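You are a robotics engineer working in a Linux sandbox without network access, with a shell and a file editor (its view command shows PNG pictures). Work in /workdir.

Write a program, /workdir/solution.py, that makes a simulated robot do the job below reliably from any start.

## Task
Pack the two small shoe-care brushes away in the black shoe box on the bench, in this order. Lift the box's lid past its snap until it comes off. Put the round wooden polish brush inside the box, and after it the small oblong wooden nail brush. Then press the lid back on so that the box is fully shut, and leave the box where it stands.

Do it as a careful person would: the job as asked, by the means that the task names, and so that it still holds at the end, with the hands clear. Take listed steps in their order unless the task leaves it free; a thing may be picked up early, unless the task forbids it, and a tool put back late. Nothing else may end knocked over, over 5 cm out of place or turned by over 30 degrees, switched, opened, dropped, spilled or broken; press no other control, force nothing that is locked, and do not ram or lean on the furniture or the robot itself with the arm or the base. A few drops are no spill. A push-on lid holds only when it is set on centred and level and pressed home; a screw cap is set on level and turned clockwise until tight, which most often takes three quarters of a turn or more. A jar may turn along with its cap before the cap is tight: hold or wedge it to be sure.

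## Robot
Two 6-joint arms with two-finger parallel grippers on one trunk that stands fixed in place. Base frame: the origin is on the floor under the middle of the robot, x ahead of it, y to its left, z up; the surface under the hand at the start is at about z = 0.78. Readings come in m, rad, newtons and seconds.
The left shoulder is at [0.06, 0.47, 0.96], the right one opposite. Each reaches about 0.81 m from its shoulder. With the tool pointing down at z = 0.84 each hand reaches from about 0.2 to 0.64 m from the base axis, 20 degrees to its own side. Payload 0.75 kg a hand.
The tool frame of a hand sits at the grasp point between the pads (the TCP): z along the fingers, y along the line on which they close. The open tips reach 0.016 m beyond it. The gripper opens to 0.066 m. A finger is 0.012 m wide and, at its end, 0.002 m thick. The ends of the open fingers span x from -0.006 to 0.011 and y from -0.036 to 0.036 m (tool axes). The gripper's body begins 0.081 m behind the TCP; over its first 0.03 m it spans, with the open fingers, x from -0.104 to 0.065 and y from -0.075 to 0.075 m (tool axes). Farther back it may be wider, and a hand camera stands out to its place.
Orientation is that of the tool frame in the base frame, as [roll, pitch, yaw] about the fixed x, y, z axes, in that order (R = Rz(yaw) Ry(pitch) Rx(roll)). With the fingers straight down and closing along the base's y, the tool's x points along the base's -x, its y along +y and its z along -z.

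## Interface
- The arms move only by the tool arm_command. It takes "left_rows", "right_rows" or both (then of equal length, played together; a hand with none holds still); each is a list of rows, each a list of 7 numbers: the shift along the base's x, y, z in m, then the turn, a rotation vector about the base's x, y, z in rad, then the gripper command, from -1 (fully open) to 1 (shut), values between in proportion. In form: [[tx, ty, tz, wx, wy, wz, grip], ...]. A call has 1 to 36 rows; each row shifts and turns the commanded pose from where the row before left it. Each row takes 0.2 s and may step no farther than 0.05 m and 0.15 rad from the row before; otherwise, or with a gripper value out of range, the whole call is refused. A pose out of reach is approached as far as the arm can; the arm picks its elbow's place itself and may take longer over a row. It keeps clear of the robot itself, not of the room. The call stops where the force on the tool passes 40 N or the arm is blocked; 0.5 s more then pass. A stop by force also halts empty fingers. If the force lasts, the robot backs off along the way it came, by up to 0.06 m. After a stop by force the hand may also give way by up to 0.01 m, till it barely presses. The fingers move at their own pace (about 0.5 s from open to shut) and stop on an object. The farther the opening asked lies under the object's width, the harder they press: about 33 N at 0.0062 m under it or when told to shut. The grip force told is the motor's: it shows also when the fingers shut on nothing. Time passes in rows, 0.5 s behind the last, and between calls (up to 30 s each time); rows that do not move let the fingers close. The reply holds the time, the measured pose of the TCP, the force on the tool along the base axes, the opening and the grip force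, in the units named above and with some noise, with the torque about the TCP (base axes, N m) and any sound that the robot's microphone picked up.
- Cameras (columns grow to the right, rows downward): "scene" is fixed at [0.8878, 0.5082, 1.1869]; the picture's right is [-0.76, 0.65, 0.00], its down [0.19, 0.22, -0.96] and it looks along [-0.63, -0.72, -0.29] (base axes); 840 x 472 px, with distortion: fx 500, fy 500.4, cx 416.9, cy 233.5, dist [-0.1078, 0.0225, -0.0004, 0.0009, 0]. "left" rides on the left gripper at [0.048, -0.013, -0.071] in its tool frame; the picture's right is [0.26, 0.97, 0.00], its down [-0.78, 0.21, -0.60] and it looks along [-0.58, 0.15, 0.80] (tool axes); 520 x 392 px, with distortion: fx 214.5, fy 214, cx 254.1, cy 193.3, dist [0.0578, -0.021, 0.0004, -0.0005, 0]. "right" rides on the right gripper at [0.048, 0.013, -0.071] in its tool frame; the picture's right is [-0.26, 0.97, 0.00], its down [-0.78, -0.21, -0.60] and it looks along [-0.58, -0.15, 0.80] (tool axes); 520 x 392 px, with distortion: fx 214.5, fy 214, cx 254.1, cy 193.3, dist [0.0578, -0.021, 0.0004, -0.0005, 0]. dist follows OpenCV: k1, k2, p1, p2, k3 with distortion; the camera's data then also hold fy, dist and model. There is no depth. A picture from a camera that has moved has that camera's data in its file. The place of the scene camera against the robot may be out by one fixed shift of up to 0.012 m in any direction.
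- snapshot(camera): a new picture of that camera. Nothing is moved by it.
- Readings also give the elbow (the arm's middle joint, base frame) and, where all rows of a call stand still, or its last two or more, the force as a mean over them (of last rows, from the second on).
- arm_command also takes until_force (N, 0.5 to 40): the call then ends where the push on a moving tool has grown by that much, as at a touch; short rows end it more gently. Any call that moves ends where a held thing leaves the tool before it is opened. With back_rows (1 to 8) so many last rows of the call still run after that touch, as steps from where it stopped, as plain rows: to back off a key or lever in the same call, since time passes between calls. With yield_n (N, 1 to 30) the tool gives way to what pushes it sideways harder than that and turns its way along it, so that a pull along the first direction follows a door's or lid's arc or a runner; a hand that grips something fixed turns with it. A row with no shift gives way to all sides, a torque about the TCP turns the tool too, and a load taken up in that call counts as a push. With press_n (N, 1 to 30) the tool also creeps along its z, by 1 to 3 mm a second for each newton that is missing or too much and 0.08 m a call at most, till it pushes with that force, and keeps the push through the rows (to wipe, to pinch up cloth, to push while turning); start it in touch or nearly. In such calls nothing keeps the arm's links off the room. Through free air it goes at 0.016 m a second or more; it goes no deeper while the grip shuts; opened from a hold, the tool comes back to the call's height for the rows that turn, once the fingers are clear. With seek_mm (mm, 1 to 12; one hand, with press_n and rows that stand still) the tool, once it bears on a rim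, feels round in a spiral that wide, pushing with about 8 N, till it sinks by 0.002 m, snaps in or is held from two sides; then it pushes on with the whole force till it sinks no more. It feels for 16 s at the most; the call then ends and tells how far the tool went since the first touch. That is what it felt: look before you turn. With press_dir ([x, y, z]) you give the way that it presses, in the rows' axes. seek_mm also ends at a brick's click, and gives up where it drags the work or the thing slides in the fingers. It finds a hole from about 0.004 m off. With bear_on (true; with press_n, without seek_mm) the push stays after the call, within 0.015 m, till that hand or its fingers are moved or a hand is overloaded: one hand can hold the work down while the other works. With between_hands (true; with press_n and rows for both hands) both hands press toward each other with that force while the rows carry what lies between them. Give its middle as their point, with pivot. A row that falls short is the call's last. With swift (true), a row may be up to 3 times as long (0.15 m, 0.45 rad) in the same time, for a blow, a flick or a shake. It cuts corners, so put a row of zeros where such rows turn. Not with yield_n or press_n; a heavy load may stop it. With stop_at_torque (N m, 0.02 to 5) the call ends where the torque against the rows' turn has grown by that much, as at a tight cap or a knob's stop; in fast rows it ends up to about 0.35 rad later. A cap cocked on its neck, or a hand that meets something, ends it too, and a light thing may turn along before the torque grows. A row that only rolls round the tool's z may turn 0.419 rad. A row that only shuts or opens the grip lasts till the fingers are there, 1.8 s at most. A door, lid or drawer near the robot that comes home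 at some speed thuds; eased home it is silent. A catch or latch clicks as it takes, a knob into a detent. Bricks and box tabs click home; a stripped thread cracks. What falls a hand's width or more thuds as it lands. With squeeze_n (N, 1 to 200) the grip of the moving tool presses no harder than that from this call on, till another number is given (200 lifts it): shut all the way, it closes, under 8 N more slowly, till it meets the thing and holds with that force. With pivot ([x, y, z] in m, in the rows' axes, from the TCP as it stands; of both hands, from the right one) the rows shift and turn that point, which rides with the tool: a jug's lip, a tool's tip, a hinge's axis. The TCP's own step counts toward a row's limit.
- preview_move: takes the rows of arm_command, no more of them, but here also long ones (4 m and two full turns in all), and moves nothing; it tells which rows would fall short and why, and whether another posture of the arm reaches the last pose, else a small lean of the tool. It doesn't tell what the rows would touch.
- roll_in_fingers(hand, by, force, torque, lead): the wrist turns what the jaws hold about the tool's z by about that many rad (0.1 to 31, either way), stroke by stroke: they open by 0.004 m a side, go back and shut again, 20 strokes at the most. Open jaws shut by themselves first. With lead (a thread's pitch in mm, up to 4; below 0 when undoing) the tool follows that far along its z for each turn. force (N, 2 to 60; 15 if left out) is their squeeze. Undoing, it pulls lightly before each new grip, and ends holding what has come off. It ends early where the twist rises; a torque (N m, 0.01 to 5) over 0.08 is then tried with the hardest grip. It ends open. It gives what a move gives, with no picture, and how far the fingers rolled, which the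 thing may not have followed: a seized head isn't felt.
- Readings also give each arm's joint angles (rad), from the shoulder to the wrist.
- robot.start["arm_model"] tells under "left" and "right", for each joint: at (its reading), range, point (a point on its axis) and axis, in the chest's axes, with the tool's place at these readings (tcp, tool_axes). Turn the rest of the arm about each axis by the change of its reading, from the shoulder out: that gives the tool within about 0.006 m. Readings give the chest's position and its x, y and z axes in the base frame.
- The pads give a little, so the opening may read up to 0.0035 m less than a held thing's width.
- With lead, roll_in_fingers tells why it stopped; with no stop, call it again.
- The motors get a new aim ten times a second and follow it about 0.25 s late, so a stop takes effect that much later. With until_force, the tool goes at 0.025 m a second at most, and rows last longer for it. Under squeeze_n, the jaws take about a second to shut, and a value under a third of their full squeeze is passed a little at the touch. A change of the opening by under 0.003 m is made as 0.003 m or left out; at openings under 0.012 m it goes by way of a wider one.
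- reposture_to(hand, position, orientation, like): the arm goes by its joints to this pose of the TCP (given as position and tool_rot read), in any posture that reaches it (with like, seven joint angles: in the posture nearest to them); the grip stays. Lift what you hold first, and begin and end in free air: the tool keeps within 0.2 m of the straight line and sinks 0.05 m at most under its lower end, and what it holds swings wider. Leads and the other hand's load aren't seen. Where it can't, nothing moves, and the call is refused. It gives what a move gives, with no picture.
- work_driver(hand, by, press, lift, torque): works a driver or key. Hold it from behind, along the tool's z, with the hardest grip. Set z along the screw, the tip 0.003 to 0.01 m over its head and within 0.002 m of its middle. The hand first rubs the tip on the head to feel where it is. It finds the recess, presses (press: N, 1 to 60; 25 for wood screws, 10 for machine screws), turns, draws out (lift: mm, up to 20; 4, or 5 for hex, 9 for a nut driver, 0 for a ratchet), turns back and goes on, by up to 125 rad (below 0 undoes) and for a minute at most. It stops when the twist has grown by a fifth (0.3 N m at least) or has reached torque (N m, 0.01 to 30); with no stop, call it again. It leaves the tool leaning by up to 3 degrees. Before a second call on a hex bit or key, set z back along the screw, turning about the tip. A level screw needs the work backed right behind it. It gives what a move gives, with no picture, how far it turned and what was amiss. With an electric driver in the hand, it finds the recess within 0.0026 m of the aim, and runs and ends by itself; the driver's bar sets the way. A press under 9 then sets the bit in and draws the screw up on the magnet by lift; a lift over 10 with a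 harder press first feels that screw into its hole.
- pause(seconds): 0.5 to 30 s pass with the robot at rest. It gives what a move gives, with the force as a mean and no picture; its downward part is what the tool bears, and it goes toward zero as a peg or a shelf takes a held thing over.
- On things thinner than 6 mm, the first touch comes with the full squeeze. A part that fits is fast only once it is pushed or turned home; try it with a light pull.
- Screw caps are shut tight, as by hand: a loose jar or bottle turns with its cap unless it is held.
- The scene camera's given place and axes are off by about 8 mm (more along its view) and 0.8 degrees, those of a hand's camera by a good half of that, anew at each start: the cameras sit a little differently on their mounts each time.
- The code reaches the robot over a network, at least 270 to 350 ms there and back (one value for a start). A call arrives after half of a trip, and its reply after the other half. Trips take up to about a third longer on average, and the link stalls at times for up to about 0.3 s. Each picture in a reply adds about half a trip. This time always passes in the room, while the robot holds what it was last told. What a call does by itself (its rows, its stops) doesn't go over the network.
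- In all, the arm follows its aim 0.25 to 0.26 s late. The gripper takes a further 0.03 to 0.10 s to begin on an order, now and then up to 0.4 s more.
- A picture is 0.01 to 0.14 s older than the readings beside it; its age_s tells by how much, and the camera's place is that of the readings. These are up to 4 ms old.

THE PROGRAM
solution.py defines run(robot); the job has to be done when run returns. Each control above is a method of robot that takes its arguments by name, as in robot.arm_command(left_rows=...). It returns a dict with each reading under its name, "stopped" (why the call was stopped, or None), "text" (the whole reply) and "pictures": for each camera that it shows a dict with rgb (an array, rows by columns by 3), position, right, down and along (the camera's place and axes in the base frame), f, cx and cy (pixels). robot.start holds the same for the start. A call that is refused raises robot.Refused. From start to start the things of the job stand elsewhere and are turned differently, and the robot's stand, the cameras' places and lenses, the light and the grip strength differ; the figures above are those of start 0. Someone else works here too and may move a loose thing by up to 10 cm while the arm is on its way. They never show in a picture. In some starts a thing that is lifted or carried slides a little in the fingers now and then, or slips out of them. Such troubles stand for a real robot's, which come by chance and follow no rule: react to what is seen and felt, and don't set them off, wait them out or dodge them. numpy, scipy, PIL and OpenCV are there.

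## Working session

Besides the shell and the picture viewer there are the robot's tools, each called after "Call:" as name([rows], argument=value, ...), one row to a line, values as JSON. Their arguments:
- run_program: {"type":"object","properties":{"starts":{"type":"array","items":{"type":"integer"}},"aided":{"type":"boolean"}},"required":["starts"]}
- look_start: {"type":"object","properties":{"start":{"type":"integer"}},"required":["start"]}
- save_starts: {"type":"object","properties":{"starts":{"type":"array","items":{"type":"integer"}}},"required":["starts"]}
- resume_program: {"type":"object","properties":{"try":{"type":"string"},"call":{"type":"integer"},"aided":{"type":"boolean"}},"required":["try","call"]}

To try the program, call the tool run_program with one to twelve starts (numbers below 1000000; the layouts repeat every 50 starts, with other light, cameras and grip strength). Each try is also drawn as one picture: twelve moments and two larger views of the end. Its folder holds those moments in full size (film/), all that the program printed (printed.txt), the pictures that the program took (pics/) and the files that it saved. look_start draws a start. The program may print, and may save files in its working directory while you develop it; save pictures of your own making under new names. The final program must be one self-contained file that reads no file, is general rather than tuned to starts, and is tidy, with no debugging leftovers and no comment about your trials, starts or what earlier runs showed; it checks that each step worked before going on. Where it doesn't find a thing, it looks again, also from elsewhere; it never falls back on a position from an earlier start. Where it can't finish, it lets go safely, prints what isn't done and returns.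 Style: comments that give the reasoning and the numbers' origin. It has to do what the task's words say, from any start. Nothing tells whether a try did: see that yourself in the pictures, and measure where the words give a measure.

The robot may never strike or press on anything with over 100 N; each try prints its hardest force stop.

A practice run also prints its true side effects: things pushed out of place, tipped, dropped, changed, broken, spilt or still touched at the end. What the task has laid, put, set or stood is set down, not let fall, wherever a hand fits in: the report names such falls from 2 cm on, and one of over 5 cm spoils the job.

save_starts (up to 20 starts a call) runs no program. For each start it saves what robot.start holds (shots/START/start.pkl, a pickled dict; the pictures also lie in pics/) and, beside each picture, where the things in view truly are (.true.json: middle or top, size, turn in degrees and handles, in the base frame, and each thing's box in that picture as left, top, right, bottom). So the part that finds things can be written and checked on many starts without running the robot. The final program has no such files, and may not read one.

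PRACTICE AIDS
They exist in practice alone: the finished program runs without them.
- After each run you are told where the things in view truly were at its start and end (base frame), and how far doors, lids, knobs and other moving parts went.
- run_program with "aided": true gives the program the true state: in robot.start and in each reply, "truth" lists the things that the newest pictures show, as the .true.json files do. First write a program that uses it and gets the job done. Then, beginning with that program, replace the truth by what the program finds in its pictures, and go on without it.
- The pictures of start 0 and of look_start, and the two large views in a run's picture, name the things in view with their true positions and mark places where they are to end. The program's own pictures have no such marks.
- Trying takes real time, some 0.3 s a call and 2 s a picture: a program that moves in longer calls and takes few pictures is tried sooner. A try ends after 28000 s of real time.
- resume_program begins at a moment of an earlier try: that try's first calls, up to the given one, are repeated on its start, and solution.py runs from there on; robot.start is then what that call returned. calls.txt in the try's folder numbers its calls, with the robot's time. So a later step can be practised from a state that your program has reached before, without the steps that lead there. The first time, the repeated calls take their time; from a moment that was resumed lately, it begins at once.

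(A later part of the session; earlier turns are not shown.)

```bash
cd /workdir; cat src/e_brush.py src/f_plan.py
```

```text
# ---------------------------------------------------------------- finding the brushes

def rings(profile, stretch=(0.0, 0.0)):
    """Points on rings (height, radius), each pulled apart by `stretch` into a rounded oblong."""
    angles = (np.arange(16) + 0.5) * np.pi / 8
    ways = np.c_[np.cos(angles), np.sin(angles)]
    return np.concatenate([np.c_[ways * radius + np.sign(ways) * stretch, np.full(16, z)] for z, radius in profile])


class Brush:
    """A brush: convex pieces of wood, its bristles, its long axis, and the ways it can rest.

    Each way is given as a tilt, the points at which it can then be gripped, its width there, and
    the turn (degrees) after which it looks the same again.
    """

    def __init__(self, name, wood, bristles, axis, ways):
        self.name, self.wood, self.bristles, self.axis = name, wood, bristles, axis
        self.points = np.concatenate([*wood, bristles])
        self.middle = np.array([0, 0, self.points[:, 2].max() / 2])
        self.rests = [Rest(Pose(-R @ self.middle * [1, 1, 0] - Z * (self.points @ R[2]).min(), R), *rest)
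                      for R, *rest in ways]
        # For trying its fit among other things: some of its points, and more along its sides.
        self.probes = np.r_[self.points[::3], self.points[::7] * [0.35, 1, 1]]


Rest = namedtuple("Rest", "pose grips width period")
ROUND = Brush("round polish brush",
              [rings([(0.019, 0.022), (0.027, 0.022), (0.032, 0.0115)]),
               rings([(0.036, 0.0115), (0.052, 0.0165), (0.061, 0.011)])],
              rings([(0.0, 0.020), (0.019, 0.019)]), Z,
              [(np.eye(3), [(0, 0, 0.049)], 0.033, 1), (turn(Y, 95), [(0.003, 0, 0.022)], 0.044, 360)])
NAIL = Brush("nail brush",
             [rings([(0.016, 0.009), (0.019, 0.010), (0.031, 0.010), (0.034, 0.007)], (0.0375, 0.008))],
             rings([(0.0, 0.005), (0.015, 0.005)], (0.034, 0.008)), X,
             [(turn(X, roll), [(x, 0, z) for x in (0, -0.015, 0.015, -0.028, 0.028)], 0.036, period)
              for roll, z, period in ((0, 0.024, 180), (90, 0.017, 360), (180, 0.022, 180))])
# What a brush is matched as: its kind, how it rests, and its heading in steps of 20 degrees.
SHAPES = [(brush, rest, yaw) for brush in (ROUND, NAIL) for rest in brush.rests for yaw in range(0, rest.period, 20)]
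UPRIGHT = [shape for shape in SHAPES if shape[1] is shape[0].rests[0]]
GRAIN = 0.002       # m a pixel in a close-up


class Find(namedtuple("Find", "score brush rest yaw spot")):
    """A match at the spot (x, y). Brushes in full view score 0.65 to 1.2; shadows and shoes stay under 0.6."""

    @property
    def pose(self):
        return Pose([*self.spot, BENCH], turn(Z, self.yaw)) * self.rest.pose

    @property
    def middle(self):
        return self.pose.at(self.brush.middle)

    def visible(self, view):
        return view.sample(view.brown, self.pose.at(self.brush.points)[None])[1].mean()


def silhouette(view, brush, pose):
    """Masks of the brush's wood and of its bristles, as far as the wood leaves them in view."""
    wood, bristles = np.zeros((2, *view.free.shape), np.uint8)
    pieces = [(piece, 1) for piece in brush.wood] + [(brush.bristles, 0)]
    # From the far piece to the near one, so that each covers what lies behind it.
    for piece, is_wood in sorted(pieces, key=lambda it: -np.linalg.norm(pose.at(it[0].mean(0)) - view.camera.p)):
        corners = cv2.convexHull(np.rint(view.pixels(pose.at(piece)) * 16).astype(np.int32))
        cv2.fillConvexPoly(wood, corners, is_wood, shift=4)
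        cv2.fillConvexPoly(bristles, corners, 1 - is_wood, shift=4)
    return wood, bristles


def close_up(view, point, half):
    """What the camera would show if aimed at the point: GRAIN m a pixel there, `half` pixels each way."""
    camera = Pose(view.camera.p, tool_axes(point - view.camera.p, view.camera.R[:, 1]))
    f = np.linalg.norm(point - camera.p) / GRAIN
    v, u = np.mgrid[-half:half + 1, -half:half + 1] / f
    rgb, seen = view.sample(view.rgb, camera.at(np.dstack([u, v, np.ones_like(u)])))
    close = View(dict(rgb=rgb, f=f, cx=half, cy=half), camera)
    close.free = seen.astype(np.uint8)
    return close


def slopes(image):
    """Gradients as complex numbers. Squared, they are the same whichever side of an edge is lighter."""
    return (cv2.Sobel(image, cv2.CV_32F, 1, 0) + 1j * cv2.Sobel(image, cv2.CV_32F, 0, 1)) / 8


def cues(view, in_box):
    """Maps of edges (two), of what is neither wood nor ground, of wood's tint, and of bristles."""
    red, green, blue = np.moveaxis(view.rgb, -1, 0)
    light, saturation = np.log(red + green + 20), 1 - blue / (red + 5)
    # Wood whose red is overexposed comes out pale, and of any hue.
    glaring = red > 240
    brown = np.clip((red - blue - 6) / np.where(glaring, 15, 0.15 * red + 8) - 0.6, 0, 1)
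    ground = (brown == 1) & (view.free > 0)
    if ground.sum() < 300:
        return np.zeros((5, *red.shape), np.float32)
    # The brushes' wood is yellower than the bench, and redder than the card, by about 0.08 in hue.
    off = (view.hue - np.median(view.hue[ground])) * (-1 if in_box else 1)
    foreign = np.maximum(1 - brown, np.clip(np.abs(off) / 0.1 - 2.5, 0, 1) * ~glaring)
    tint = np.clip(off / 0.06, 0, 1) * (1 - foreign)
    dark = np.clip((np.median(light[ground]) - light - 0.45) / 0.6, 0, 1)
    # Less their blurred copy, the pictures lose the soft edges of shadows. Each slope is given
    # in units of what the bench's grain makes.
    edges = [slopes(image - 0.8 * cv2.GaussianBlur(image, (0, 0), 3)) * gain
             for image, gain in ((light, 80), (view.hue, 200 * brown), (saturation, 200))]
    edge = sum(e * e for e in edges) / (sum(np.abs(e) ** 2 for e in edges) + 1)
    return np.float32([edge.real, edge.imag, foreign, tint, 2 * np.maximum(dark, foreign) - 1]) * view.free


def template(view, find):
    """Weights for the maps of `cues` where a brush would show, and their upper left corner."""
    masks = silhouette(view, find.brush, find.pose)
    x, y, width, height = cv2.boundingRect(masks[0] | masks[1])
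    x, y = max(x - 5, 0), max(y - 5, 0)
    wood, bristles = (cv2.GaussianBlur(np.float32(mask[y:y + height + 10, x:x + width + 10]), (0, 0), 0.8)
                      for mask in masks)
    own = wood + bristles
    around = cv2.dilate(own, np.ones((9, 9))) - cv2.dilate(own, np.ones((3, 3)))
    outer, inner = slopes(own), slopes(bristles)
    edge = np.where(np.abs(outer) > np.abs(inner), outer, inner) ** 2
    edge, bristles = edge / np.abs(edge).sum(), bristles / (bristles.sum() + 0.1 * wood.sum())
    wood, around = wood / wood.sum(), around / around.sum()
    # The outline counts most, since it is the same in any light.
    return np.float32([edge.real, edge.imag, -0.4 * (wood + around), 0.35 * (wood - around),
                       0.15 * (bristles - bristles.sum() * wood)]), x, y


def match(view, in_box, spot, shapes, reach):
    """The shape that fits best within `reach` m of the spot, as measured across the line of sight."""
    reach = int(reach / GRAIN)
    view = close_up(view, [*spot, BENCH + 0.02], reach + 33)
    maps, finds = cues(view, in_box), []
    for shape in shapes:
        find = Find(0, *shape, spot)
        weights, x, y = template(view, find)
        left, top = max(x - reach, 0), max(y - reach, 0)
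        window = maps[:, top:y + weights.shape[1] + reach, left:x + weights.shape[2] + reach]
        scores = sum(cv2.matchTemplate(*pair, cv2.TM_CCORR) for pair in zip(window, weights))
        _, score, _, (u, v) = cv2.minMaxLoc(scores)
        found = view.on_level(view.pixels(find.middle) + [u + left - x, v + top - y], find.middle[2])
        # A brush stands on its bristles unless another pose fits clearly better.
        finds.append(Find(score - 0.15 * (find.rest is not find.brush.rests[0]), *shape, found[0, :2]))
    return max(finds, key=lambda find: find.score)


def follow(view, in_box, find, reach):
    """Match a brush anew near where it was found, ever more finely."""
    for step in (8, 3, 1.5):
        find = match(view, in_box, find.spot, [(find.brush, find.rest, find.yaw + k * step) for k in (0, -1, 1)], reach)
        reach = 0.008
    return find


def find_brushes(view, in_box, allowed):
    """Search the view tile by tile for brushes, at the points for which `allowed` holds."""
    view = copy.copy(view)
    pixels = np.mgrid[20:view.free.shape[1]:48, 28:view.free.shape[0]:48].reshape(2, -1).T
    ground = cv2.dilate(view.free & (view.brown > 0.5), np.ones((21, 21)))[pixels[:, 1], pixels[:, 0]]
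    points = view.on_level(pixels[ground > 0], BENCH + 0.02)
    ranges = np.linalg.norm(points - view.camera.p, axis=1)
    tiles = [k for k, point in enumerate(points) if ranges[k] < 0.6 and allowed(point, 0.04)]
    rough, finds = {}, []
    for _ in range(4 if tiles else 0):
        # Half a tile is 0.12 rad wide. A toppled brush still looks enough like an upright one.
        rough = {k: rough.get(k) or match(view, in_box, points[k, :2], UPRIGHT, 0.12 * ranges[k]) for k in tiles}
        find = max(rough.values(), key=lambda find: find.score)
        if find.score < 0.35:
            break
        find = follow(view, in_box, match(view, in_box, find.spot, SHAPES, 0.03), 0.008)
        if find.score > 0.55 and allowed(find.middle, 0):
            finds.append(find)
        view.free = view.free & ~cv2.dilate(np.maximum(*silhouette(view, find.brush, find.pose)), np.ones((5, 5)))
        rough = {k: other for k, other in rough.items() if apart(other.spot, find.spot) > 0.08}
    return finds


# ---------------------------------------------------------------- where to grip and to set down

PAD = np.array([0.004, 0, 0.007])           # the part of the finger pads that grips a brush
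WALL = 0.003                                # thickness of the box's walls and floor


def hand_points(opening):
    """Points about 0.01 m apart on the edges of the hand."""
    blocks = HAND + [part[0] for piece in (0, 1) for part in finger_parts(opening, piece)]
    lines = [np.linspace(*corners[[a, b]], int(np.linalg.norm(corners[a] - corners[b]) / 0.01) + 2)
             for corners in blocks for a, b, *_ in EDGES]
    return np.unique(np.concatenate(lines), axis=0)


class Ground:
    """A height map of the bench with the box and its lid, and posts (x, y, radius, top) for the rest.

    All round the box the ground is `around` high.
    """
    CELL = 0.002
    CORNER = np.array([0.0, -0.5])

    def __init__(self, box, lid, posts, around=0.0):
        self.box, self.grown = box, {}
        xy = np.moveaxis(np.mgrid[:450, :550], 0, -1) * self.CELL + self.CORNER
        beyond = (np.abs((xy - box.p[:2]) @ box.R[:2, :2]) - BOX[:2] / 2).max(-1)
        self.heights = np.where(beyond > 0, around, np.where(beyond < -WALL, WALL, BOX[2])).astype(np.float32)
        corners = (box * lid).at(LID_PART[0])
        outline = cv2.convexHull(np.rint((corners[:, :2] - self.CORNER) / self.CELL)[:, ::-1].astype(np.int32))
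        cv2.fillConvexPoly(self.heights, outline, corners[:, 2].max() - BENCH)
        for x, y, radius, top in posts:
            i, j = np.rint(([x, y] - self.CORNER) / self.CELL).astype(int)
            post = cv2.circle(np.zeros_like(self.heights), (j, i), int(radius / self.CELL), top - BENCH, -1)
            self.heights = np.maximum(self.heights, post)

    def lowest(self, points, spots, margin):
        """How low a body can come straight down over each spot, keeping `margin` to the sides.

        `points` (..., 3) are the body's, from its origin; `spots` (..., 2) are for that origin.
        """
        if margin not in self.grown:
            disc = cv2.getStructuringElement(cv2.MORPH_ELLIPSE, (2 * round(margin / self.CELL) + 1,) * 2)
            self.grown[margin] = BENCH + cv2.dilate(self.heights + (self.heights > 0.02) * margin / 2, disc)
        cells = np.rint((points[..., :2] + spots[..., None, :] - self.CORNER) / self.CELL).astype(int)
        i, j = np.moveaxis(cells.clip(0, np.array(self.heights.shape) - 1), -1, 0)
        return (self.grown[margin][i, j] - points[..., 2]).max(-1)


def clutter(view, find):
    """Posts for what is not bench round a brush. None of it is taken to be higher than a shoe."""
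    points = np.mgrid[-0.1:0.101:0.01, -0.1:0.101:0.01, 0:1].reshape(3, -1).T + [*find.spot, BENCH]
    own = cv2.dilate(np.maximum(*silhouette(view, find.brush, find.pose)), np.ones((21, 21)))
    brown, seen = view.sample(np.maximum(cv2.blur(view.brown, (5, 5)), own), points[None])
    return [(x, y, 0.006, BENCH + 0.1) for x, y, _ in points[(seen & (brown < 0.15))[0]]]


def posts_for(brush, pose):
    """Posts that cover a brush."""
    points = pose.at(brush.points)
    spine = pose.at(brush.middle + np.outer([-0.03, 0, 0.03], brush.axis))
    return [(x, y, 0.022, points[:, 2].max()) for x, y in np.unique(spine[:, :2].round(3), axis=0)]


def leaning(yaw, forward, sideways):
    """Tool axes for fingers that point down but for a lean about the tool's y and x (degrees)."""
    return Rotation.from_euler("ZYX", np.stack([yaw, forward + 180, sideways], -1), degrees=True).as_matrix()


def reaches(arm, p, R, reach=REACH - 0.004):
    """Whether the hand gets there, with its roll clear of the stop: half a turn from its camera facing the arm."""
    facing = dots(units((p - arm.shoulder)[..., :2]), units(R[..., :2, 0]))
    return (arm.stretch(p, R) < reach) & (facing < 0.85)


def turned_by(R, points):
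    return np.swapaxes(R @ points.T, -1, -2)


class Places:
    """Hand poses in the box's open half, each as low as the hand fits.

    The left arm barely reaches into a box that stands to the right. It has to lean, and its
    camera then comes down on the rim, so a few degrees decide how low a brush can be let go.
    """
    # A place is x and y in the box's frame, and the three angles of `leaning`.
    GRID = np.mgrid[-0.06:0.061:0.01, 0.03:0.131:0.01, 0:360:15, -40:41:10, -20:21:10].reshape(5, -1).T
    STEPS = np.array([0.01, 0.01, 15, 10, 10])

    def __init__(self, arm, ground, opening):
        self.arm, self.ground, self.points = arm, ground, hand_points(opening)
        rated = np.concatenate([self.rate(part) for part in np.array_split(self.GRID, 100)])
        self.coarse = rated[np.argsort(rated[:, 5] + rated[:, 6])[:6000]]

    def frames(self, places):
        return self.ground.box.at(places[:, :2] @ [X, Y] + 0.07 * Z), leaning(*places[:, 2:5].T)

    def rate(self, places):
        """The places within reach, each with its lowest height and a charge (m) for awkwardness."""
        spots, R = self.frames(places)
        near = reaches(self.arm, spots, R)
        places, spots, R = places[near], spots[near], R[near]
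        points = turned_by(R, self.points)
        tight, roomy = (self.ground.lowest(points, spots[:, :2], margin) for margin in (0.006, 0.012))
        heights = np.where(roomy < tight + 0.006, roomy, tight)
        charges = (0.006 * (heights < roomy) + np.abs(places[:, 3:5]) @ [0.0001, 0.0002]
                   + 0.15 * (self.arm.stretch(spots, R) - EASY_REACH).clip(0))
        return np.c_[places, heights, charges]

    def costs(self, rated, brush, held):
        """Costs and hand heights for setting down a brush that lies at `held` in the tool frame.

        The cost is how far its middle sinks when let go, plus the charges.
        """
        spots, R = self.frames(rated)
        points = turned_by(R, held.at(brush.probes))
        heights = np.maximum(rated[:, 5], self.ground.lowest(points, spots[:, :2], 0.008))
        middles = R @ held.at(brush.middle)
        fall = (heights + middles[:, 2] - (BENCH + WALL + brush.middle[2])).clip(0)
        tilt = np.degrees(np.arccos(np.clip((R @ held.R[:, 2])[:, 2], -1, 1)))
        # A fall weighs the more the longer it is. The round brush topples when it lands aslant.
        costs = fall + 20 * fall ** 2 + rated[:, 6] + np.minimum(tilt, 45) * (0.0008 if brush is ROUND else 0.00005)
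        if brush is ROUND:
            # The spot where the hand gets lowest is kept free for the flatter nail brush.
            kept = self.frames(self.coarse[:1])[0]
            costs += 0.4 * (0.07 - np.linalg.norm((spots + middles - kept)[:, :2], axis=1)).clip(0)
        return costs, heights

    def best(self, brush, held):
        """The best hand pose, found by scattering ever closer round the best of the grid."""
        rated, random = self.coarse, np.random.default_rng(0)
        for spread in (0.5, 0.4, 0.3, 0.2, 0.1):
            rated = rated[np.argsort(self.costs(rated, brush, held)[0])[:50]]
            tries = np.repeat(rated[:, :5], 30, 0) + spread * self.STEPS * random.standard_normal((1500, 5))
            rated = np.r_[rated, self.rate(tries)]
        costs, heights = self.costs(rated, brush, held)
        k = costs.argmin()
        spots, R = self.frames(rated)
        return Pose([*spots[k, :2], heights[k]], R[k])


def hovering(grip, back):
    """A pose on the way down to a grip. Drawn back along its fingers, the hand keeps the brush in view."""
    return grip.shifted(0.02 * Z - back * grip.R[:, 2])


def best_grip(arm, find, ground, places, failed):
    """The hand pose that grips a brush clear of everything and lets it be set down best."""
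    axis = find.pose.R @ find.brush.axis
    heading = np.degrees(np.arctan2(axis[1], axis[0]))
    yaws = range(0, 360, 20) if abs(axis[2]) > 0.9 else (heading, heading + 180)
    points, options = hand_points(min(find.rest.width + 0.024, FULL_OPENING)), []
    for grip, forward, sideways in itertools.product(find.rest.grips, range(-50, 31, 10), (-12, 0, 12)):
        setting_down = None
        for yaw in yaws:
            R = leaning(yaw, forward, sideways)
            hand = Pose(find.pose.at(grip) - R @ PAD, R)
            if not reaches(arm, hand.p, R):
                continue
            way = np.array([hand.p, hovering(hand, 0.025).p, hovering(hand, 0.055).p])
            margins = [m for m in (0.004, 0.01, 0.02) if all(ground.lowest(points @ R.T, way[:, :2], m) < way[:, 2])]
            if not margins:
                continue
            if setting_down is None or len(yaws) == 2:
                setting_down = places.costs(places.coarse, find.brush, hand.inverse() * find.pose)[0].min()
            off_middle = apart(find.pose.at(grip), find.spot)
            options.append((setting_down + 0.0001 * abs(forward) + 0.0005 * abs(sideways) + 0.15 * off_middle
                            + 0.6 * (0.02 - max(margins)) + 0.4 * max(arm.stretch(hand.p, R) - 0.57, 0)
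                            + 0.001 * np.linalg.norm(log(R @ arm.pose.R.T))
                            + 0.02 * sum(distance(hand, other) < 0.04 for other in failed), hand))
    return min(options, key=lambda option: option[0])[1] if options else None
```

```bash
cd /workdir; cat src/g_eyes.py; cat dev/wrap.py; cat dev/mk.sh dev/lg.sh dev/sub.py dev/replay.py; ls runs | tail -20
```

```text
# ---------------------------------------------------------------- keeping track by the hand cameras

Shot = namedtuple("Shot", "arm picture reading J opening other")


class Sight(namedtuple("Sight", "box lid offsets covariance hits shares surprise")):
    """The box and the lid as fitted to some shots; hits and shares are for the two in turn.

    The lid's pose is in the right hand's frame while that holds it, else in the box's frame.
    """

    def fits(self, k, hits):
        # A wrong fit covers under half of an outline. But the box's foot may be lost in its own
        # shadow, so less will do for a box that is found within three deviations of its place.
        return self.hits[k] >= hits and self.shares[k] > (0.3 if k == 0 and self.surprise < 3 else 0.55)

    @property
    def merit(self):
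        return np.dot(self.hits, self.shares)


class Eyes:
    """Where the box and the hands truly are: a Kalman filter fed with the box's outline.

    Its state is the error of each joint's reading (left, right) and the box's x, y and yaw.
    """

    def __init__(self, body):
        self.body = body
        pictures = body.robot.start["pictures"]
        self.given = {arm: arm.reading.inverse() * camera_frame(pictures[arm.side]) for arm in body.arms}
        self.mounts, self.mounted = dict(self.given), set()
        self.slots = dict(zip(body.arms, (slice(0, 6), slice(6, 12))))
        self.last_q = {arm: arm.q for arm in body.arms}
        self.box, self.lid = None, SHUT
        # Joint errors of 1.5 degrees make up the hands' stated error of 2 to 6 degrees.
        self.covariance = np.diag(np.r_[np.full(12, np.radians(1.5)), 0.03, 0.03, 0.2] ** 2)

    def shoot(self, arm, picture=None):
        if picture is None:
            reply = self.body.robot.snapshot(camera=arm.side)
            self.body.listen(reply)
            picture = reply["pictures"][arm.side]
        # Play and sag make the joints' errors wander as the posture changes.
        wander = min(0.002 + 0.02 * np.abs(arm.q - self.last_q[arm]).max(), 0.012)
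        self.covariance[self.slots[arm], self.slots[arm]] += wander ** 2 * np.eye(6)
        self.last_q[arm] = arm.q
        other = next(other for other in self.body.arms if other is not arm)
        return Shot(arm, picture, camera_frame(picture) * self.given[arm].inverse(), arm.J, arm.opening,
                    (other.pose, other.opening))

    def box_may_have_moved(self, shift, yaw):
        self.covariance[12:, 12:] += np.diag([shift, shift, yaw]) ** 2

    def view(self, shot):
        view = View(shot.picture, shot.reading.plus(shot.J @ shot.arm.offset), self.mounts[shot.arm])
        other_pose, other_opening = shot.other
        for piece in (0, 1):
            for corners, _ in finger_parts(shot.opening, piece):
                view.cover(view.pose.at(corners), 3)
            for corners, _ in finger_parts(other_opening, piece):
                view.cover(other_pose.at(corners), 6)
        for corners in HAND:
            view.cover(other_pose.at(corners), 6)
        if shot.arm is self.body.left and shot.arm.load:
            view.cover(view.pose.at(BRUSH_IN_HAND), 3)
        return view

    def viewpoint(self, arm, spot, tried=()):
        """The hand pose, well above everything and away from those tried, that best sees round a spot."""
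        view = View(self.body.robot.start["pictures"][arm.side], Pose(), self.mounts[arm])
        for corners, _ in finger_parts(FULL_OPENING, 0) + finger_parts(FULL_OPENING, 1):
            view.cover(corners, 1)
        view.free = cv2.erode(view.free, np.ones((31, 31)), borderValue=0)
        random = np.random.default_rng(0)
        R = leaning(*random.uniform([0, -45, -30], [360, 45, 30], (20000, 3)).T)
        p = spot * [1, 1, 0] + random.uniform([-0.18, -0.18, 0.975], [0.12, 0.18, 1.05], (20000, 3))
        near = reaches(arm, p, R, max(EASY_REACH, np.percentile(arm.stretch(p, R), 1)))
        p, R = p[near], R[near]
        eyes = p + R @ view.mount.p
        points = spot + random.standard_normal((60, 3)) * [0.03, 0.03, 0.01]
        inside = over_box(self.box, spot)
        points = points[over_box(self.box, points) == inside]
        box, lid = Thing(self.box, BOX_PART, lid_part(self.lid)).blocks()
        seen = (view.sample(view.brown, (points - p[:, None]) @ R)[1] & (lid.met(points, eyes[:, None]) == NOTHING)
                & (box.met(points, eyes[:, None]) == (CARD if inside else NOTHING)))
        turns = Rotation.from_matrix(R @ arm.pose.R.T).magnitude()
        score = seen.mean(1) - 1.5 * np.linalg.norm(eyes - spot, axis=1) - 0.04 * turns
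        for pose in tried:
            score -= 0.5 * (np.linalg.norm(eyes - pose.at(view.mount.p), axis=1) < 0.06)
        return Pose(p[score.argmax()], R[score.argmax()])

    def fit_mount(self, shots):
        """Find a camera's true place on its hand from where it sees the open finger tips."""
        arm = shots[0].arm
        views = [View(shot.picture, self.given[arm]) for shot in shots]
        fingers = Thing(Pose(), *finger_parts(shots[0].opening, 0), glossy=True)
        # The stated errors: some 4 mm, more along the view, and half a degree.
        root = np.kron(np.eye(2), self.given[arm].R) * [0.004, 0.004, 0.007, 0.007, 0.007, 0.007]
        fit = fit_outlines(views, [fingers], dict.fromkeys(views, root))
        # A third of the model's outline lies across the fingers, and dark things hide more.
        if fit.shares[0] > 0.35:
            self.mounts[arm] = views[0].camera
            self.mounted.add(arm)

    def sight(self, shots, box=None, lid=None):
        """Fit the box to the shots, without believing the result yet.

        The lid is fitted apart from the box if it is held, or if a guess `lid` is given.
        """
        right, box = self.body.right, box or self.box
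        root = np.pad(np.linalg.cholesky(self.covariance), ((0, 0), (0, 6)))
        views = [self.view(shot) for shot in shots]
        movers = {view: shot.J @ root[self.slots[shot.arm]] for view, shot in zip(views, shots)}
        things = [Thing(box, BOX_PART, *([] if lid or right.load else [lid_part(self.lid)]))]
        movers[things[0]] = np.eye(6)[:, [0, 1, 5]] @ root[12:]
        own = np.eye(21)[15:]
        if right.load:
            # A held lid hardly shifts or rolls in the fingers, but it droops and swings.
            things.append(Thing(right.pose, lid_part(right.load)))
            movers[things[1]] = (np.diag([0.002, 0.003, 0.002, 0.08, 0.015, 0.03]) @ own
                                 + right.J @ root[self.slots[right]])
        elif lid:
            things.append(Thing(box * lid, LID_PART))
            movers[things[1]] = np.diag([0.012, 0.015, 0.012, 0.07, 0.07, 0.05]) @ own + movers[things[0]]
        fit = fit_outlines(views, things, movers)
        offsets = {arm: arm.offset + (root @ fit.state)[slot] for arm, slot in self.slots.items()}
        if right.load:
            lid = right.reading.plus(right.J @ offsets[right]).inverse() * things[1].pose * right.load
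        elif lid:
            lid = things[0].pose.inverse() * things[1].pose
        return Sight(things[0].pose, lid, offsets, root @ fit.covariance @ root.T, fit.hits, fit.shares,
                     np.linalg.norm(fit.state[:15]))

    def believe(self, sight):
        self.box, self.covariance = sight.box, sight.covariance
        for arm, offset in sight.offsets.items():
            arm.offset = offset

    def look(self, shots):
        """Take over a sight in which the box's outline fits, and return it; else return None."""
        sight = self.sight(shots)
        if not sight.fits(0, 10):
            return None
        self.believe(sight)
        return sight

    def find_box(self, shots):
        """Fit the box afresh at each place where it may be, and believe the best fit if it is good."""
        self.covariance[12:], self.covariance[:, 12:] = 0, 0
        self.box_may_have_moved(0.02, 0.12)
        best = max((self.sight(shots, guess) for guess in self.guess_box(shots)), key=lambda sight: sight.merit)
        if best.hits[0] < 35 or best.shares[0] < 0.7:
            return False
        self.believe(best)
        return True

    def guess_box(self, shots):
        """Places for the box, from where on the whole bench the lid may be: colourless, with brown round it."""
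        x, y, yaw = np.mgrid[0.3:0.75:0.015, -0.45:0.45:0.015, -90:90:10].reshape(3, -1)
        inside = np.mgrid[-0.8:0.81:0.8, -0.84:0.85:0.42].reshape(2, -1).T * LID[:2] / 2
        sides = np.array([(1, 0)] * 5 + [(-1, 0)] * 5 + [(0, 1)] * 3 + [(0, -1)] * 3)
        along = np.r_[np.tile(np.linspace(-0.8, 0.8, 5), 2), np.tile([-0.7, 0, 0.7], 2)]
        outside = sides * (LID[:2] / 2 + 0.025) + np.abs(sides[:, ::-1]) * along[:, None] * LID[:2] / 2

        def turned(flat):
            return (flat @ [1, 1j]) * np.exp(1j * np.radians(yaw))[:, None]

        def placed(flat, z):
            spots = turned(flat) + (x + 1j * y)[:, None]
            return np.stack(np.broadcast_arrays(spots.real, spots.imag, z), -1)

        score = np.zeros(len(x))
        for view in map(self.view, shots):
            # Before a side that faces the camera the bench shows at its foot, else behind its top.
            to_eye = view.camera.p[:2] @ [1, 1j] - (x + 1j * y)[:, None] - turned(outside)
            z = np.where((to_eye * turned(sides).conj()).real > 0, BENCH, BENCH + BOX[2])
            for points, sign in ((placed(inside, BENCH + BOX[2]), -1), (placed(outside, z), 1)):
                for k in range(0, len(x), 20000):
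                    brown, seen = view.sample(view.brown, points[k:k + 20000])
                    # A point that disagrees tells more than one that agrees.
                    score[k:k + 20000] += np.sum(seen * (np.minimum(sign * (brown - 0.5), 0.4) * 2.5 - 0.4), 1)
        guesses = []
        for _ in range(6):
            k = score.argmax()
            guesses.append(Pose([x[k], y[k], BENCH], turn(Z, yaw[k])) * Pose(-self.lid.p * [1, 1, 0]))
            score[(np.hypot(x - x[k], y - y[k]) < 0.04) & (np.abs(yaw - yaw[k]) < 25)] = -np.inf
        return guesses


# ======== practice-only logging (not part of the final program)
import pickle, traceback, builtins, os, sys
_run, _fit, _find, _sight, _Job, _play = run, fit_outlines, find_brushes, Eyes.sight, Job, Body.play
_log = open('log.txt', 'w'); _S = dict(n=0, truth={}, job=None, rec=[], img=0, t=0)
np.set_printoptions(precision=3, suppress=True, linewidth=220)
def _w(*a): builtins.print(*a, file=_log, flush=True)
_ALL = ('box lid', 'shoe box', 'round polish brush', 'nail brush'); _last = {}
def _tr(names=('box lid', 'shoe box'), changed=False):
    T = _S['truth']; o = ''
    for n in names:
        if n in T:
            t = T[n]; x = ' %s[%.0f %.0f %.0f y%.0f t%.0f %.0f-%.0f]' % (n.split()[-1 if 'box' in n else 0], *(1000 * np.array(t['centre'])), t['yaw'], t['tilt'], *(1000 * np.array(t['foot_top_z'])))
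            if not changed or _last.get(n) != x: o += x
            if changed: _last[n] = x
    return o
def _arms(arms):
    return ' '.join('%s%s F%s o%.1f/%.0f' % (a.side[0].upper(), np.round(a.pose.p * 1000).astype(int), np.round(a.force).astype(int), a.opening * 1000, a.grip_force) for a in arms)
def _where():
    f = sys._getframe(2); names = []
    while f:
        if isinstance(f.f_locals.get('self'), _Job) and f.f_code.co_name not in ('work', 'insist', '<lambda>', '<genexpr>'): names.append(f.f_code.co_name)
        f = f.f_back
    return '<'.join(names[:2])
def print(*a):
    _w('#%d' % _S['n'], '!!', *a); builtins.print('#%d' % _S['n'], str(a[0])[:110])
def _p(self, commands, *a, **k):
    try: return _play(self, commands, *a, **k)
    finally: _w('#%d' % _S['n'], '%.0fs' % _S['t'], _where(), _arms(commands), '|', _tr(_ALL, True))
Body.play = _p
_move = Body.move
def _m(self, goals, *a, **k):
    _move(self, goals, *a, **k)
    if k.get('touching'):
        for arm, g in goals.items():
            d = (g[-1] if isinstance(g, list) else g).minus(arm.pose); _w('#%d' % _S['n'], '   miss', np.round(d[:3] * 1000).astype(int), np.round(np.degrees(d[3:]), 1))
Body.move = _m
class _Robot:
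    def __init__(s, r): s._r = r; s.start = r.start; s.Refused = r.Refused; s._note(r.start)
    def _note(s, r):
        for t in r.get('truth') or []: _S['truth'][t['name']] = t
        _S['t'] = r.get('time', _S['t'])
        x = [l for l in r['text'].split('\n') if l and not l.startswith(('left_', 'right_', 'chest', 'time', 'It is shown', 'left joints', 'right joints', 'stops so far'))]
        if x and _S['n'] and 'time' in r: _w('#%d' % _S['n'], '>>', [l[:200] for l in x])
    def __getattr__(s, name):
        def call(**k):
            r = getattr(s._r, name)(**k); _S['n'] += 1; s._note(r); return r
        return call
def _save(im, tag):
    _S['img'] += 1; name = '%03d_%d_%s' % (_S['n'], _S['img'], tag)
    cv2.putText(im, name, (4, 14), 0, 0.5, (0, 255, 255), 1); cv2.imwrite('v' + name + '.jpg', im, [1, 88])
def _bgr(v): return np.ascontiguousarray((255 * (v.rgb[..., ::-1] / 255.) ** .65).astype(np.uint8))
def fit_outlines(views, things, movers):
    f = _fit(views, things, movers); _S['last'] = (views, things)
    if len(things[0].parts) == 2 and things[0].parts[0][0][:, 2].max() < .05: _w('#%d' % _S['n'], '   mount', f.hits, np.round(f.shares, 2), np.round(f.state, 1))
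    return f
def overlay(v, things):
    im = _bgr(v); own, P, O, matt = outlines(v, things)
    S, free, wrong = edge_strengths(v, P, O * np.linalg.norm(P - v.camera.p, axis=1, keepdims=True) / v.K[0, 0], matt, 3)
    for u, st, fr, ow, wr in zip(v.pixels(P), S, free, own, wrong):
        if fr: cv2.circle(im, (int(u[0] * 4), int(u[1] * 4)), 10 if wr else 5, ((255, 255, 0) if ow else (0, 255, 0)) if st[2:5].max() > .1 and abs(st.argmax() - 3) < 2 else ((255, 0, 255) if ow else (0, 0, 255)), -1, cv2.LINE_AA, 2)
    return im
def _s(self, shots, *a, **k):
    if _S.get('shots') is not shots:
        _S['rec'].append(dict(n=_S['n'], shots=[s._replace(arm=s.arm.side)._asdict() for s in shots], a=a, k=k, box=self.box, lid=self.lid, cov=self.covariance.copy(), loads={m.side: m.load for m in self.body.arms},
                          offsets={m.side: m.offset for m in self.body.arms}, mounts={m.side: p for m, p in self.mounts.items()}, truth=dict(_S['truth']), arms={m.side: (m.reading, m.J) for m in self.body.arms}))
        _S['best'] = -1
    _S['shots'] = shots
    s = _sight(self, shots, *a, **k); views, things = _S['last']
    if s.merit <= _S['best']: return s
    _S['best'] = s.merit
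    o = 'box %s y%.1f' % (np.round(s.box.p[:2] * 1000), np.degrees(log(s.box.R)[2]))
    if s.lid is not None:
        h = self.body.right; lid = h.reading.plus(h.J @ s.offsets[h]) * s.lid if h.load else s.box * s.lid; rel = (s.box * SHUT).inverse() * lid
        o += ' lid/seat %s %s' % (np.round(rel.p * 1000), np.round(np.degrees(log(rel.R)), 1))
    for sh in shots[-2:]:
        d = sh.J @ (s.offsets[sh.arm] - sh.arm.offset); o += ' d%s %s %.1f' % (sh.arm.side[0], np.round(d[:3] * 1000), np.degrees(np.linalg.norm(d[3:])))
    _w('#%d' % _S['n'], '   sight', s.hits.astype(int), np.round(s.shares, 2), 's%.1f' % s.surprise, o, '|', _tr(_ALL, True))
    for v, sh in list(zip(views, shots))[-2:]:
        _save(overlay(v, things), sh.arm.side)
    return s
Eyes.sight = _s
def _note(view, F, tag):
    im = _bgr(view); o = ''
    for f in F:
        for m, c in zip(silhouette(view, f.brush, f.pose), ((0, 255, 0), (255, 0, 255))): cv2.drawContours(im, cv2.findContours(m.copy(), 0, 1)[0], -1, c, 1)
        o += ' %s%d %s y%.0f s%.2f v%.2f' % (f.brush.name[:4], [r is f.rest for r in f.brush.rests].index(True), np.round(f.spot * 1000), f.yaw, f.score, f.visible(view))
    _w('#%d' % _S['n'], '   brushes' + tag, o); _save(im, 'brush')
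def find_brushes(view, *a, **k):
    F = _find(view, *a, **k); _note(view, F, ''); return F
_follow = follow
def follow(view, in_box, find, reach):
    f = _follow(view, in_box, find, reach)
    if reach > 0.01: _note(view, [f], '~')
    return f
_best = Places.best
def _b(self, brush, held):
    p = _best(self, brush, held); b = p * held
    _w('#%d' % _S['n'], '   place hand', np.round(p.p * 1000), 'brush', np.round(b.at(brush.middle) * 1000), 'tilt %.0f' % np.degrees(np.arccos(b.R[2, 2])), 'stretch %.3f' % self.arm.stretch(p.p, p.R)); return p
Places.best = _b
class Job(_Job):
    def __init__(self, robot):
        super().__init__(robot); _S['job'] = self
    def pack(self, brush):
        if UPTO != 'lid': super().pack(brush)
def _plain(x):
    if isinstance(x, Pose): return ('Pose', x.p, x.R)
    if isinstance(x, dict): return {k: _plain(v) for k, v in x.items()}
    if isinstance(x, (list, tuple)): return [_plain(v) for v in x]
    return x
def run(robot):
    try: _run(_Robot(robot))
    except Exception:
        _w(traceback.format_exc()); builtins.print('CRASH', traceback.format_exc()[-300:])
    _w('end', _tr(_ALL))
    if KEEP: pickle.dump(_plain(_S['rec']), open('rec.pkl', 'wb'))
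KEEP = True
UPTO = None
#!/bin/sh
cd /workdir && cat src/*.py dev/wrap.py "$@" > solution.py && python3 -m py_compile solution.py && wc -l solution.py
#!/bin/sh
# compact log: lg.sh run from to
sed -e 's/   */ /g' -e 's/\[ /[/g' -e 's/\. / /g' -e 's/\.\]/]/g' -e 's/ d[lr] \[[^]]*\] [0-9.]*//g' -e 's/<[a-z_]*//' -e 's/ o6[56]\.[0-9]\/0//g' -e 's/ 780-896//' /workdir/runs/$1/log.txt | awk -v a=${2:-0} -v b=${3:-9999} '{n=substr($1,2)+0; if ($1!~/^#/ || (n>=a && n<=b)) print}' | cut -c1-${4:-175}
def sub(path, *pairs):
    s=open('/workdir/'+path).read()
    for a,b in pairs:
        assert s.count(a)==1,(path,a,s.count(a))
        s=s.replace(a,b)
    open('/workdir/'+path,'w').write(s)
# offline replay of recorded sights:  from dev/env.py namespace
exec(open('/workdir/dev/env.py').read())
import pickle, types, time
def unplain(x):
    if isinstance(x, (list, tuple)) and len(x) == 3 and isinstance(x[0], str) and x[0] == 'Pose': return Pose(x[1], x[2])
    if isinstance(x, dict): return {k: unplain(v) for k, v in x.items()}
    if isinstance(x, list): return [unplain(v) for v in x]
    return x
def load(run): return unplain(pickle.load(open(f'/workdir/runs/{run}/rec.pkl', 'rb')))
class FA:
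    def __init__(s, side): s.side = side
    @property
    def pose(s): return s.reading.plus(s.J @ s.offset)
def rebuild(r):
    arms = {s: FA(s) for s in ('left', 'right')}
    for s, a in arms.items(): a.reading, a.J = r['arms'][s]; a.offset = r['offsets'][s]; a.load = r['loads'][s]
    e = Eyes.__new__(Eyes); e.body = types.SimpleNamespace(arms=tuple(arms.values()), **arms)
    e.mounts = {arms[s]: p for s, p in r['mounts'].items()}; e.slots = {arms['left']: slice(0, 6), arms['right']: slice(6, 12)}
    e.box, e.covariance, e.lid = r['box'], r['cov'].copy(), r.get('lid', SHUT)
    e.given = {}
    shots = [Shot(**{**s, 'arm': arms[s['arm']]}) for s in r['shots']]
    for sh in shots: e.given[sh.arm] = sh.reading.inverse() * camera_frame(sh.picture)
    k = {x: (arms[y] if isinstance(y, str) else y) for x, y in r['k'].items()}
    return e, shots, k
def _bgr(v): return bgr(v.rgb,.65)
def overlay(v, things):
    im = _bgr(v); own, P, O, matt = outlines(v, things)
    S, free, wrong = edge_strengths(v, P, O * np.linalg.norm(P - v.camera.p, axis=1, keepdims=True) / v.K[0, 0], matt, 3)
    for u, st, fr, ow, wr in zip(v.pixels(P), S, free, own, wrong):
        if fr: cv2.circle(im, (int(u[0] * 4), int(u[1] * 4)), 10 if wr else 5, ((255, 255, 0) if ow else (0, 255, 0)) if st[2:5].max() > .1 and abs(st.argmax() - 3) < 2 else ((255, 0, 255) if ow else (0, 0, 255)), -1, cv2.LINE_AA, 2)
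    return im
def grid(ims, cols):
    ims = list(ims)
    while len(ims) % cols: ims.append(ims[0] * 0)
    cv2.imwrite('/workdir/dev/o.png', np.vstack([np.hstack(ims[i:i + cols]) for i in range(0, len(ims), cols)]))
_fit=fit_outlines; LAST=[0]
def fit_outlines(views, things, movers):
    f=_fit(views, things, movers); LAST[0]=(views,things); return f
def truth_rel(r):
    T=r['truth']; b,l=T['shoe box'],T['box lid']; R=turn(Z,b['yaw']+90)
    return R.T@(np.array(l['centre'])-b['centre']-[0,0,.044]), l['yaw']-b['yaw'], l['tilt']
def describe(e,s):
    o='%s %s s%.1f box %s y%.1f'%(s.hits.astype(int),np.round(s.shares,2),s.surprise,np.round(s.box.p[:2]*1000).astype(int),np.degrees(log(s.box.R)[2]))
    if s.lid is not None:
        h=e.body.right; lid=h.reading.plus(h.J@s.offsets[h])*s.lid if h.load else s.box*s.lid; rel=(s.box*SHUT).inverse()*lid
        o+=' lid %s %s'%(np.round(rel.p*1000).astype(int),np.round(np.degrees(log(rel.R)),1))
    return o
023_start7
023_start8
024_start100
024_start101
024_start102
024_start103
024_start104
024_start105
024_start106
024_start107
024_start108
024_start109
024_start110
024_start111
025_start10
025_start11
025_start3
025_start6
025_start8
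025_start9
```

```bash
cd /workdir; sh dev/lg.sh 025_start9 25 95 190 | head -110
```

```text
#25 45s pinch_lid R[468 -239 883] F[-14 -2 7] | 
#26 sight [53] [0.71] s3.2 box [467 -52] y1.8 | 
#27 47s pinch_lid R[472 -226 885] F[-3 -2 -8] | 
#28 49s pinch_lid R[473 -216 887] F[-7 -3 4] | lid[468 -47 883 y-90 t0 865-901] box[468 -47 838 y-89 t0]
#28 miss [-1 0 -2] [0 0.9 0.2]
#30 sight [93] [0.64] s2.6 box [467 -50] y1.7 | 
#31 52s pinch_lid R[474 -217 887] F[-9 -2 5] o35.0/29 | lid[468 -43 884 y-90 t0 865-903] box[467 -43 838 y-89 t0]
#32 55s lift_lid R[465 -249 950] F[5 1 4] o35.0/28 | lid[448 -76 969 y-86 t9 921-1017] box[467 -42 838 y-89 t0]
#32 miss [1 -1 -1] [0 0.1 -0.3]
#34 sight [69 105] [0.72 0.74] s2.0 box [468 -46] y1.9 lid/seat [-8 -28 78] [5.1 -6.3 -1.3] | lid[446 -76 969 y-86 t10 921-1018]
#35 58s lift_lid R[468 -254 933] F[-16 2 4] o35.0/28 | lid[438 -83 962 y-82 t12 906-1019]
#36 60s lift_lid R[468 -254 910] F[-12 0 6] o35.0/29 | lid[438 -83 941 y-82 t12 883-998]
#36 miss [1 0 0] [-0.3 0.2 -0.2]
#37 62s lift_lid R[477 -254 906] F[-16 0 6] o35.0/29 | lid[448 -82 935 y-82 t11 882-988]
#37 miss [1 0 2] [0.3 -0.2 -0 ]
#38 64s lift_lid R[484 -254 900] F[-17 1 6] o35.0/29 | lid[457 -82 932 y-83 t10 884-979]
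#38 miss [1 0 0] [-0.3 -0 0.1]
#39 65s lift_lid R[482 -254 894] F[9 1 4] o35.0/28 | lid[459 -82 929 y-84 t12 878-981]
#39 miss [-2 -1 -4] [-1 0.5 0.3]
#40 >> ['stopped in row 4 (right hand): the held thing left the tool; the commanded pose is now the measured one']
#40 68s lift_lid R[476 -255 880] F[-1 1 0] o0.0/21 | lid[459 -85 962 y-86 t35 853-1071] box[462 -25 838 y-89 t0]
#41 69s lift_lid R[476 -255 880] F[-7 0 2] | lid[456 -60 911 y-86 t5 878-944]
#42 71s draw_back R[480 -267 883] F[-15 1 7] | 
#42 miss [-3 -3 -2] [0.2 1.1 -0.6]
#43 72s draw_back R[486 -309 884] F[-15 3 6] | 
#43 miss [-2 -3 -2] [0.4 1 -0.4]
#43 !! Setback: stopped in row 4 (right hand): the held thing left the tool
#44 75s travel L[349 54 1082] F[9 -13 2] R[482 -288 907] F[-15 0 4] | 
#46 sight [72 37] [0.87 0.41] s2.3 box [463 -32] y1.4 lid/seat [8 -26 18] [-1 -2.4 -0.8] | 
#46 sight [70 69] [0.83 0.73] s2.3 box [464 -31] y1.5 lid/seat [-0 -31 24] [1.4 -2.7 2.1] | 
#47 78s pinch_lid R[477 -250 903] F[4 -2 5] | 
#48 sight [36] [0.46] s1.0 box [464 -32] y1.5 | 
#49 80s pinch_lid R[475 -237 904] F[6 -1 1] | 
#50 82s pinch_lid R[475 -222 906] F[-12 -3 2] | 
#50 miss [-1 0 -1] [0 -0.2 -0 ]
#52 sight [125] [0.68] s1.0 box [463 -34] y1.4 | 
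#53 85s pinch_lid R[477 -221 907] F[-7 -1 2] o36.1/29 | lid[456 -58 914 y-86 t4 883-944] box[462 -25 840 y-89 t1 780-900]
#54 87s lift_lid R[463 -224 949] F[18 3 -9] o33.1/29 | lid[445 -57 949 y-87 t6 920-979] box[456 -32 865 y-91 t9 780-950]
#54 miss [-1 0 1] [0.1 -0.2 -0 ]
#56 sight [28 100] [0.45 0.68] s1.6 box [465 -33] y1.3 lid/seat [-20 -32 66] [0.4 -7.6 3.2] | lid[444 -57 951 y-87 t7 922-980] box[459 -38 843 y-91 t2 781-906]
#57 90s lift_lid R[464 -222 934] F[-13 -2 6] o33.1/30 | lid[449 -58 957 y-88 t9 909-1006] box[459 -40 838 y-91 t0]
#58 92s lift_lid R[463 -222 932] F[-9 0 5] o33.1/29 | lid[448 -58 955 y-88 t9 908-1003]
#59 94s lift_lid R[462 -221 910] F[-13 0 6] o33.1/29 | lid[447 -57 933 y-88 t9 886-980]
#59 miss [1 -1 0] [-0.1 -0.2 -0.2]
#60 95s lift_lid R[471 -221 907] F[-15 0 6] o33.1/29 | lid[456 -57 928 y-88 t8 886-971] box[462 -39 838 y-90 t0]
#60 miss [1 -1 1] [0.5 -0.3 -0.1]
#61 97s lift_lid R[477 -222 900] F[-16 1 8] o33.1/29 | lid[463 -58 923 y-88 t7 883-963] box[464 -40 838 y-89 t0]
#61 miss [2 0 0] [-0.1 0 -0.1]
#62 98s lift_lid R[475 -223 891] F[4 -2 3] o33.1/29 | lid[467 -58 913 y-90 t7 874-953] box[465 -40 838 y-89 t0]
#62 miss [0 1 0] [0.2 -0.1 0.4]
#63 100s lift_lid R[471 -221 883] F[5 -1 4] o33.1/29 | lid[463 -57 901 y-90 t6 866-935] box[463 -40 838 y-90 t0]
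#63 miss [1 0 -1] [-0 0.5 0.1]
#64 102s let_lid_go R[470 -221 880] F[6 0 3] | lid[463 -57 897 y-90 t6 861-932]
#65 104s let_lid_go R[469 -223 885] F[14 1 -10] | 
#65 miss [1 1 1] [0.1 -0.5 -0.1]
#66 105s lift_lid R[469 -222 885] F[12 0 -9] | 
#67 107s draw_back R[468 -238 885] F[16 2 -10] | 
#67 miss [1 1 0] [-0 -0.2 -0.5]
#68 108s draw_back R[467 -283 885] F[8 1 -8] | 
#68 miss [2 0 0] [-0.2 0.1 -0.6]
#69 111s travel L[349 63 1083] F[0 0 2] R[474 -307 906] F[-4 0 4] | 
#71 sight [66 50] [0.73 0.6 ] s2.9 box [464 -51] y0.6 lid/seat [8 -8 10] [4.5 2.2 -1.4] | 
#72 114s pinch_lid R[463 -245 878] F[-2 -1 5] | 
#73 sight [24] [0.33] s0.6 box [465 -51] y0.6 | 
#74 116s pinch_lid R[467 -231 881] F[-14 -3 7] | 
#75 118s pinch_lid R[467 -218 882] F[-13 -3 7] | 
#75 miss [-1 1 1] [-0.2 0.1 0.3]
#77 sight [113] [0.65] s1.2 box [466 -50] y0.9 | box[463 -39 838 y-90 t0]
#78 121s pinch_lid R[468 -217 883] F[-8 -3 6] o35.0/29 | lid[463 -55 899 y-90 t5 867-932] box[463 -38 838 y-90 t0]
#79 125s slide_lid_aside R[468 -339 888] F[-11 4 6] o34.6/28 | lid[463 -176 903 y-90 t4 873-933] box[463 -39 838 y-90 t0]
#79 miss [2 -1 -3] [-0.8 0.3 -0.4]
#80 127s let_lid_go R[468 -340 887] F[-12 2 6] | lid[463 -178 895 y-90 t7 858-932]
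#81 129s let_lid_go R[465 -340 867] F[12 -4 -11] | lid[462 -184 885 y-90 t11 838-932]
#81 miss [3 0 -1] [-0.6 -0.4 -0.5]
#82 130s slide_lid_aside R[465 -340 867] F[12 -3 -10] | box[462 -39 838 y-90 t0]
#83 132s draw_back R[463 -353 869] F[-14 5 5] | lid[461 -196 886 y-91 t10 840-932]
#83 miss [2 -2 -2] [-0.6 0 -0.5]
#84 133s draw_back R[463 -395 872] F[-13 6 5] | lid[462 -237 888 y-91 t9 844-932]
#84 miss [1 -3 -4] [-0.9 -0.3 -0.4]
#85 136s travel L[349 49 1079] F[1 -1 4] R[473 -424 908] F[3 0 4] | lid[466 -259 906 y-88 t3 878-933] box[463 -39 838 y-90 t0]
#87 sight [86 0] [0.93 0 ] s1.7 box [468 -47] y0.5 lid/seat [16 -158 -1] [13.7 -1.7 0.9] | lid[466 -259 905 y-88 t3 877-932]
#87 !! Setback: the lid is not seen on the box
#89 sight [0] [0] s2.2 box [550 -207] y-87.8 | lid[465 -259 904 y-89 t3 877-932]
#89 sight [22] [0.11] s5.2 box [473 -129] y0.9 | 
#90 146s travel L[375 354 1014] F[14 -6 1] R[379 -351 1012] F[18 4 4] | lid[426 -256 868 y-102 t24 779-957]
#92 sight [0] [0] s3.7 box [507 -128] y-22.7 | 
#93 153s travel L[299 196 1081] F[-10 11 -10] R[299 -200 1079] F[-12 -12 -10] | 
#95 sight [3] [0.02] s3.1 box [496 -121] y-22.8 | 
#95 sight [21] [0.1] s5.2 box [441 -79] y-3.4 | 
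#95 sight [39] [0.2] s4.0 box [434 -62] y-4.1 | 
end lid[426 -256 868 y-102 t24 779-957] box[463 -39 838 y-90 t0] round[517 193 811 y-172 t0 780-842] nail[358 251 797 y-81 t0 780-814]
```

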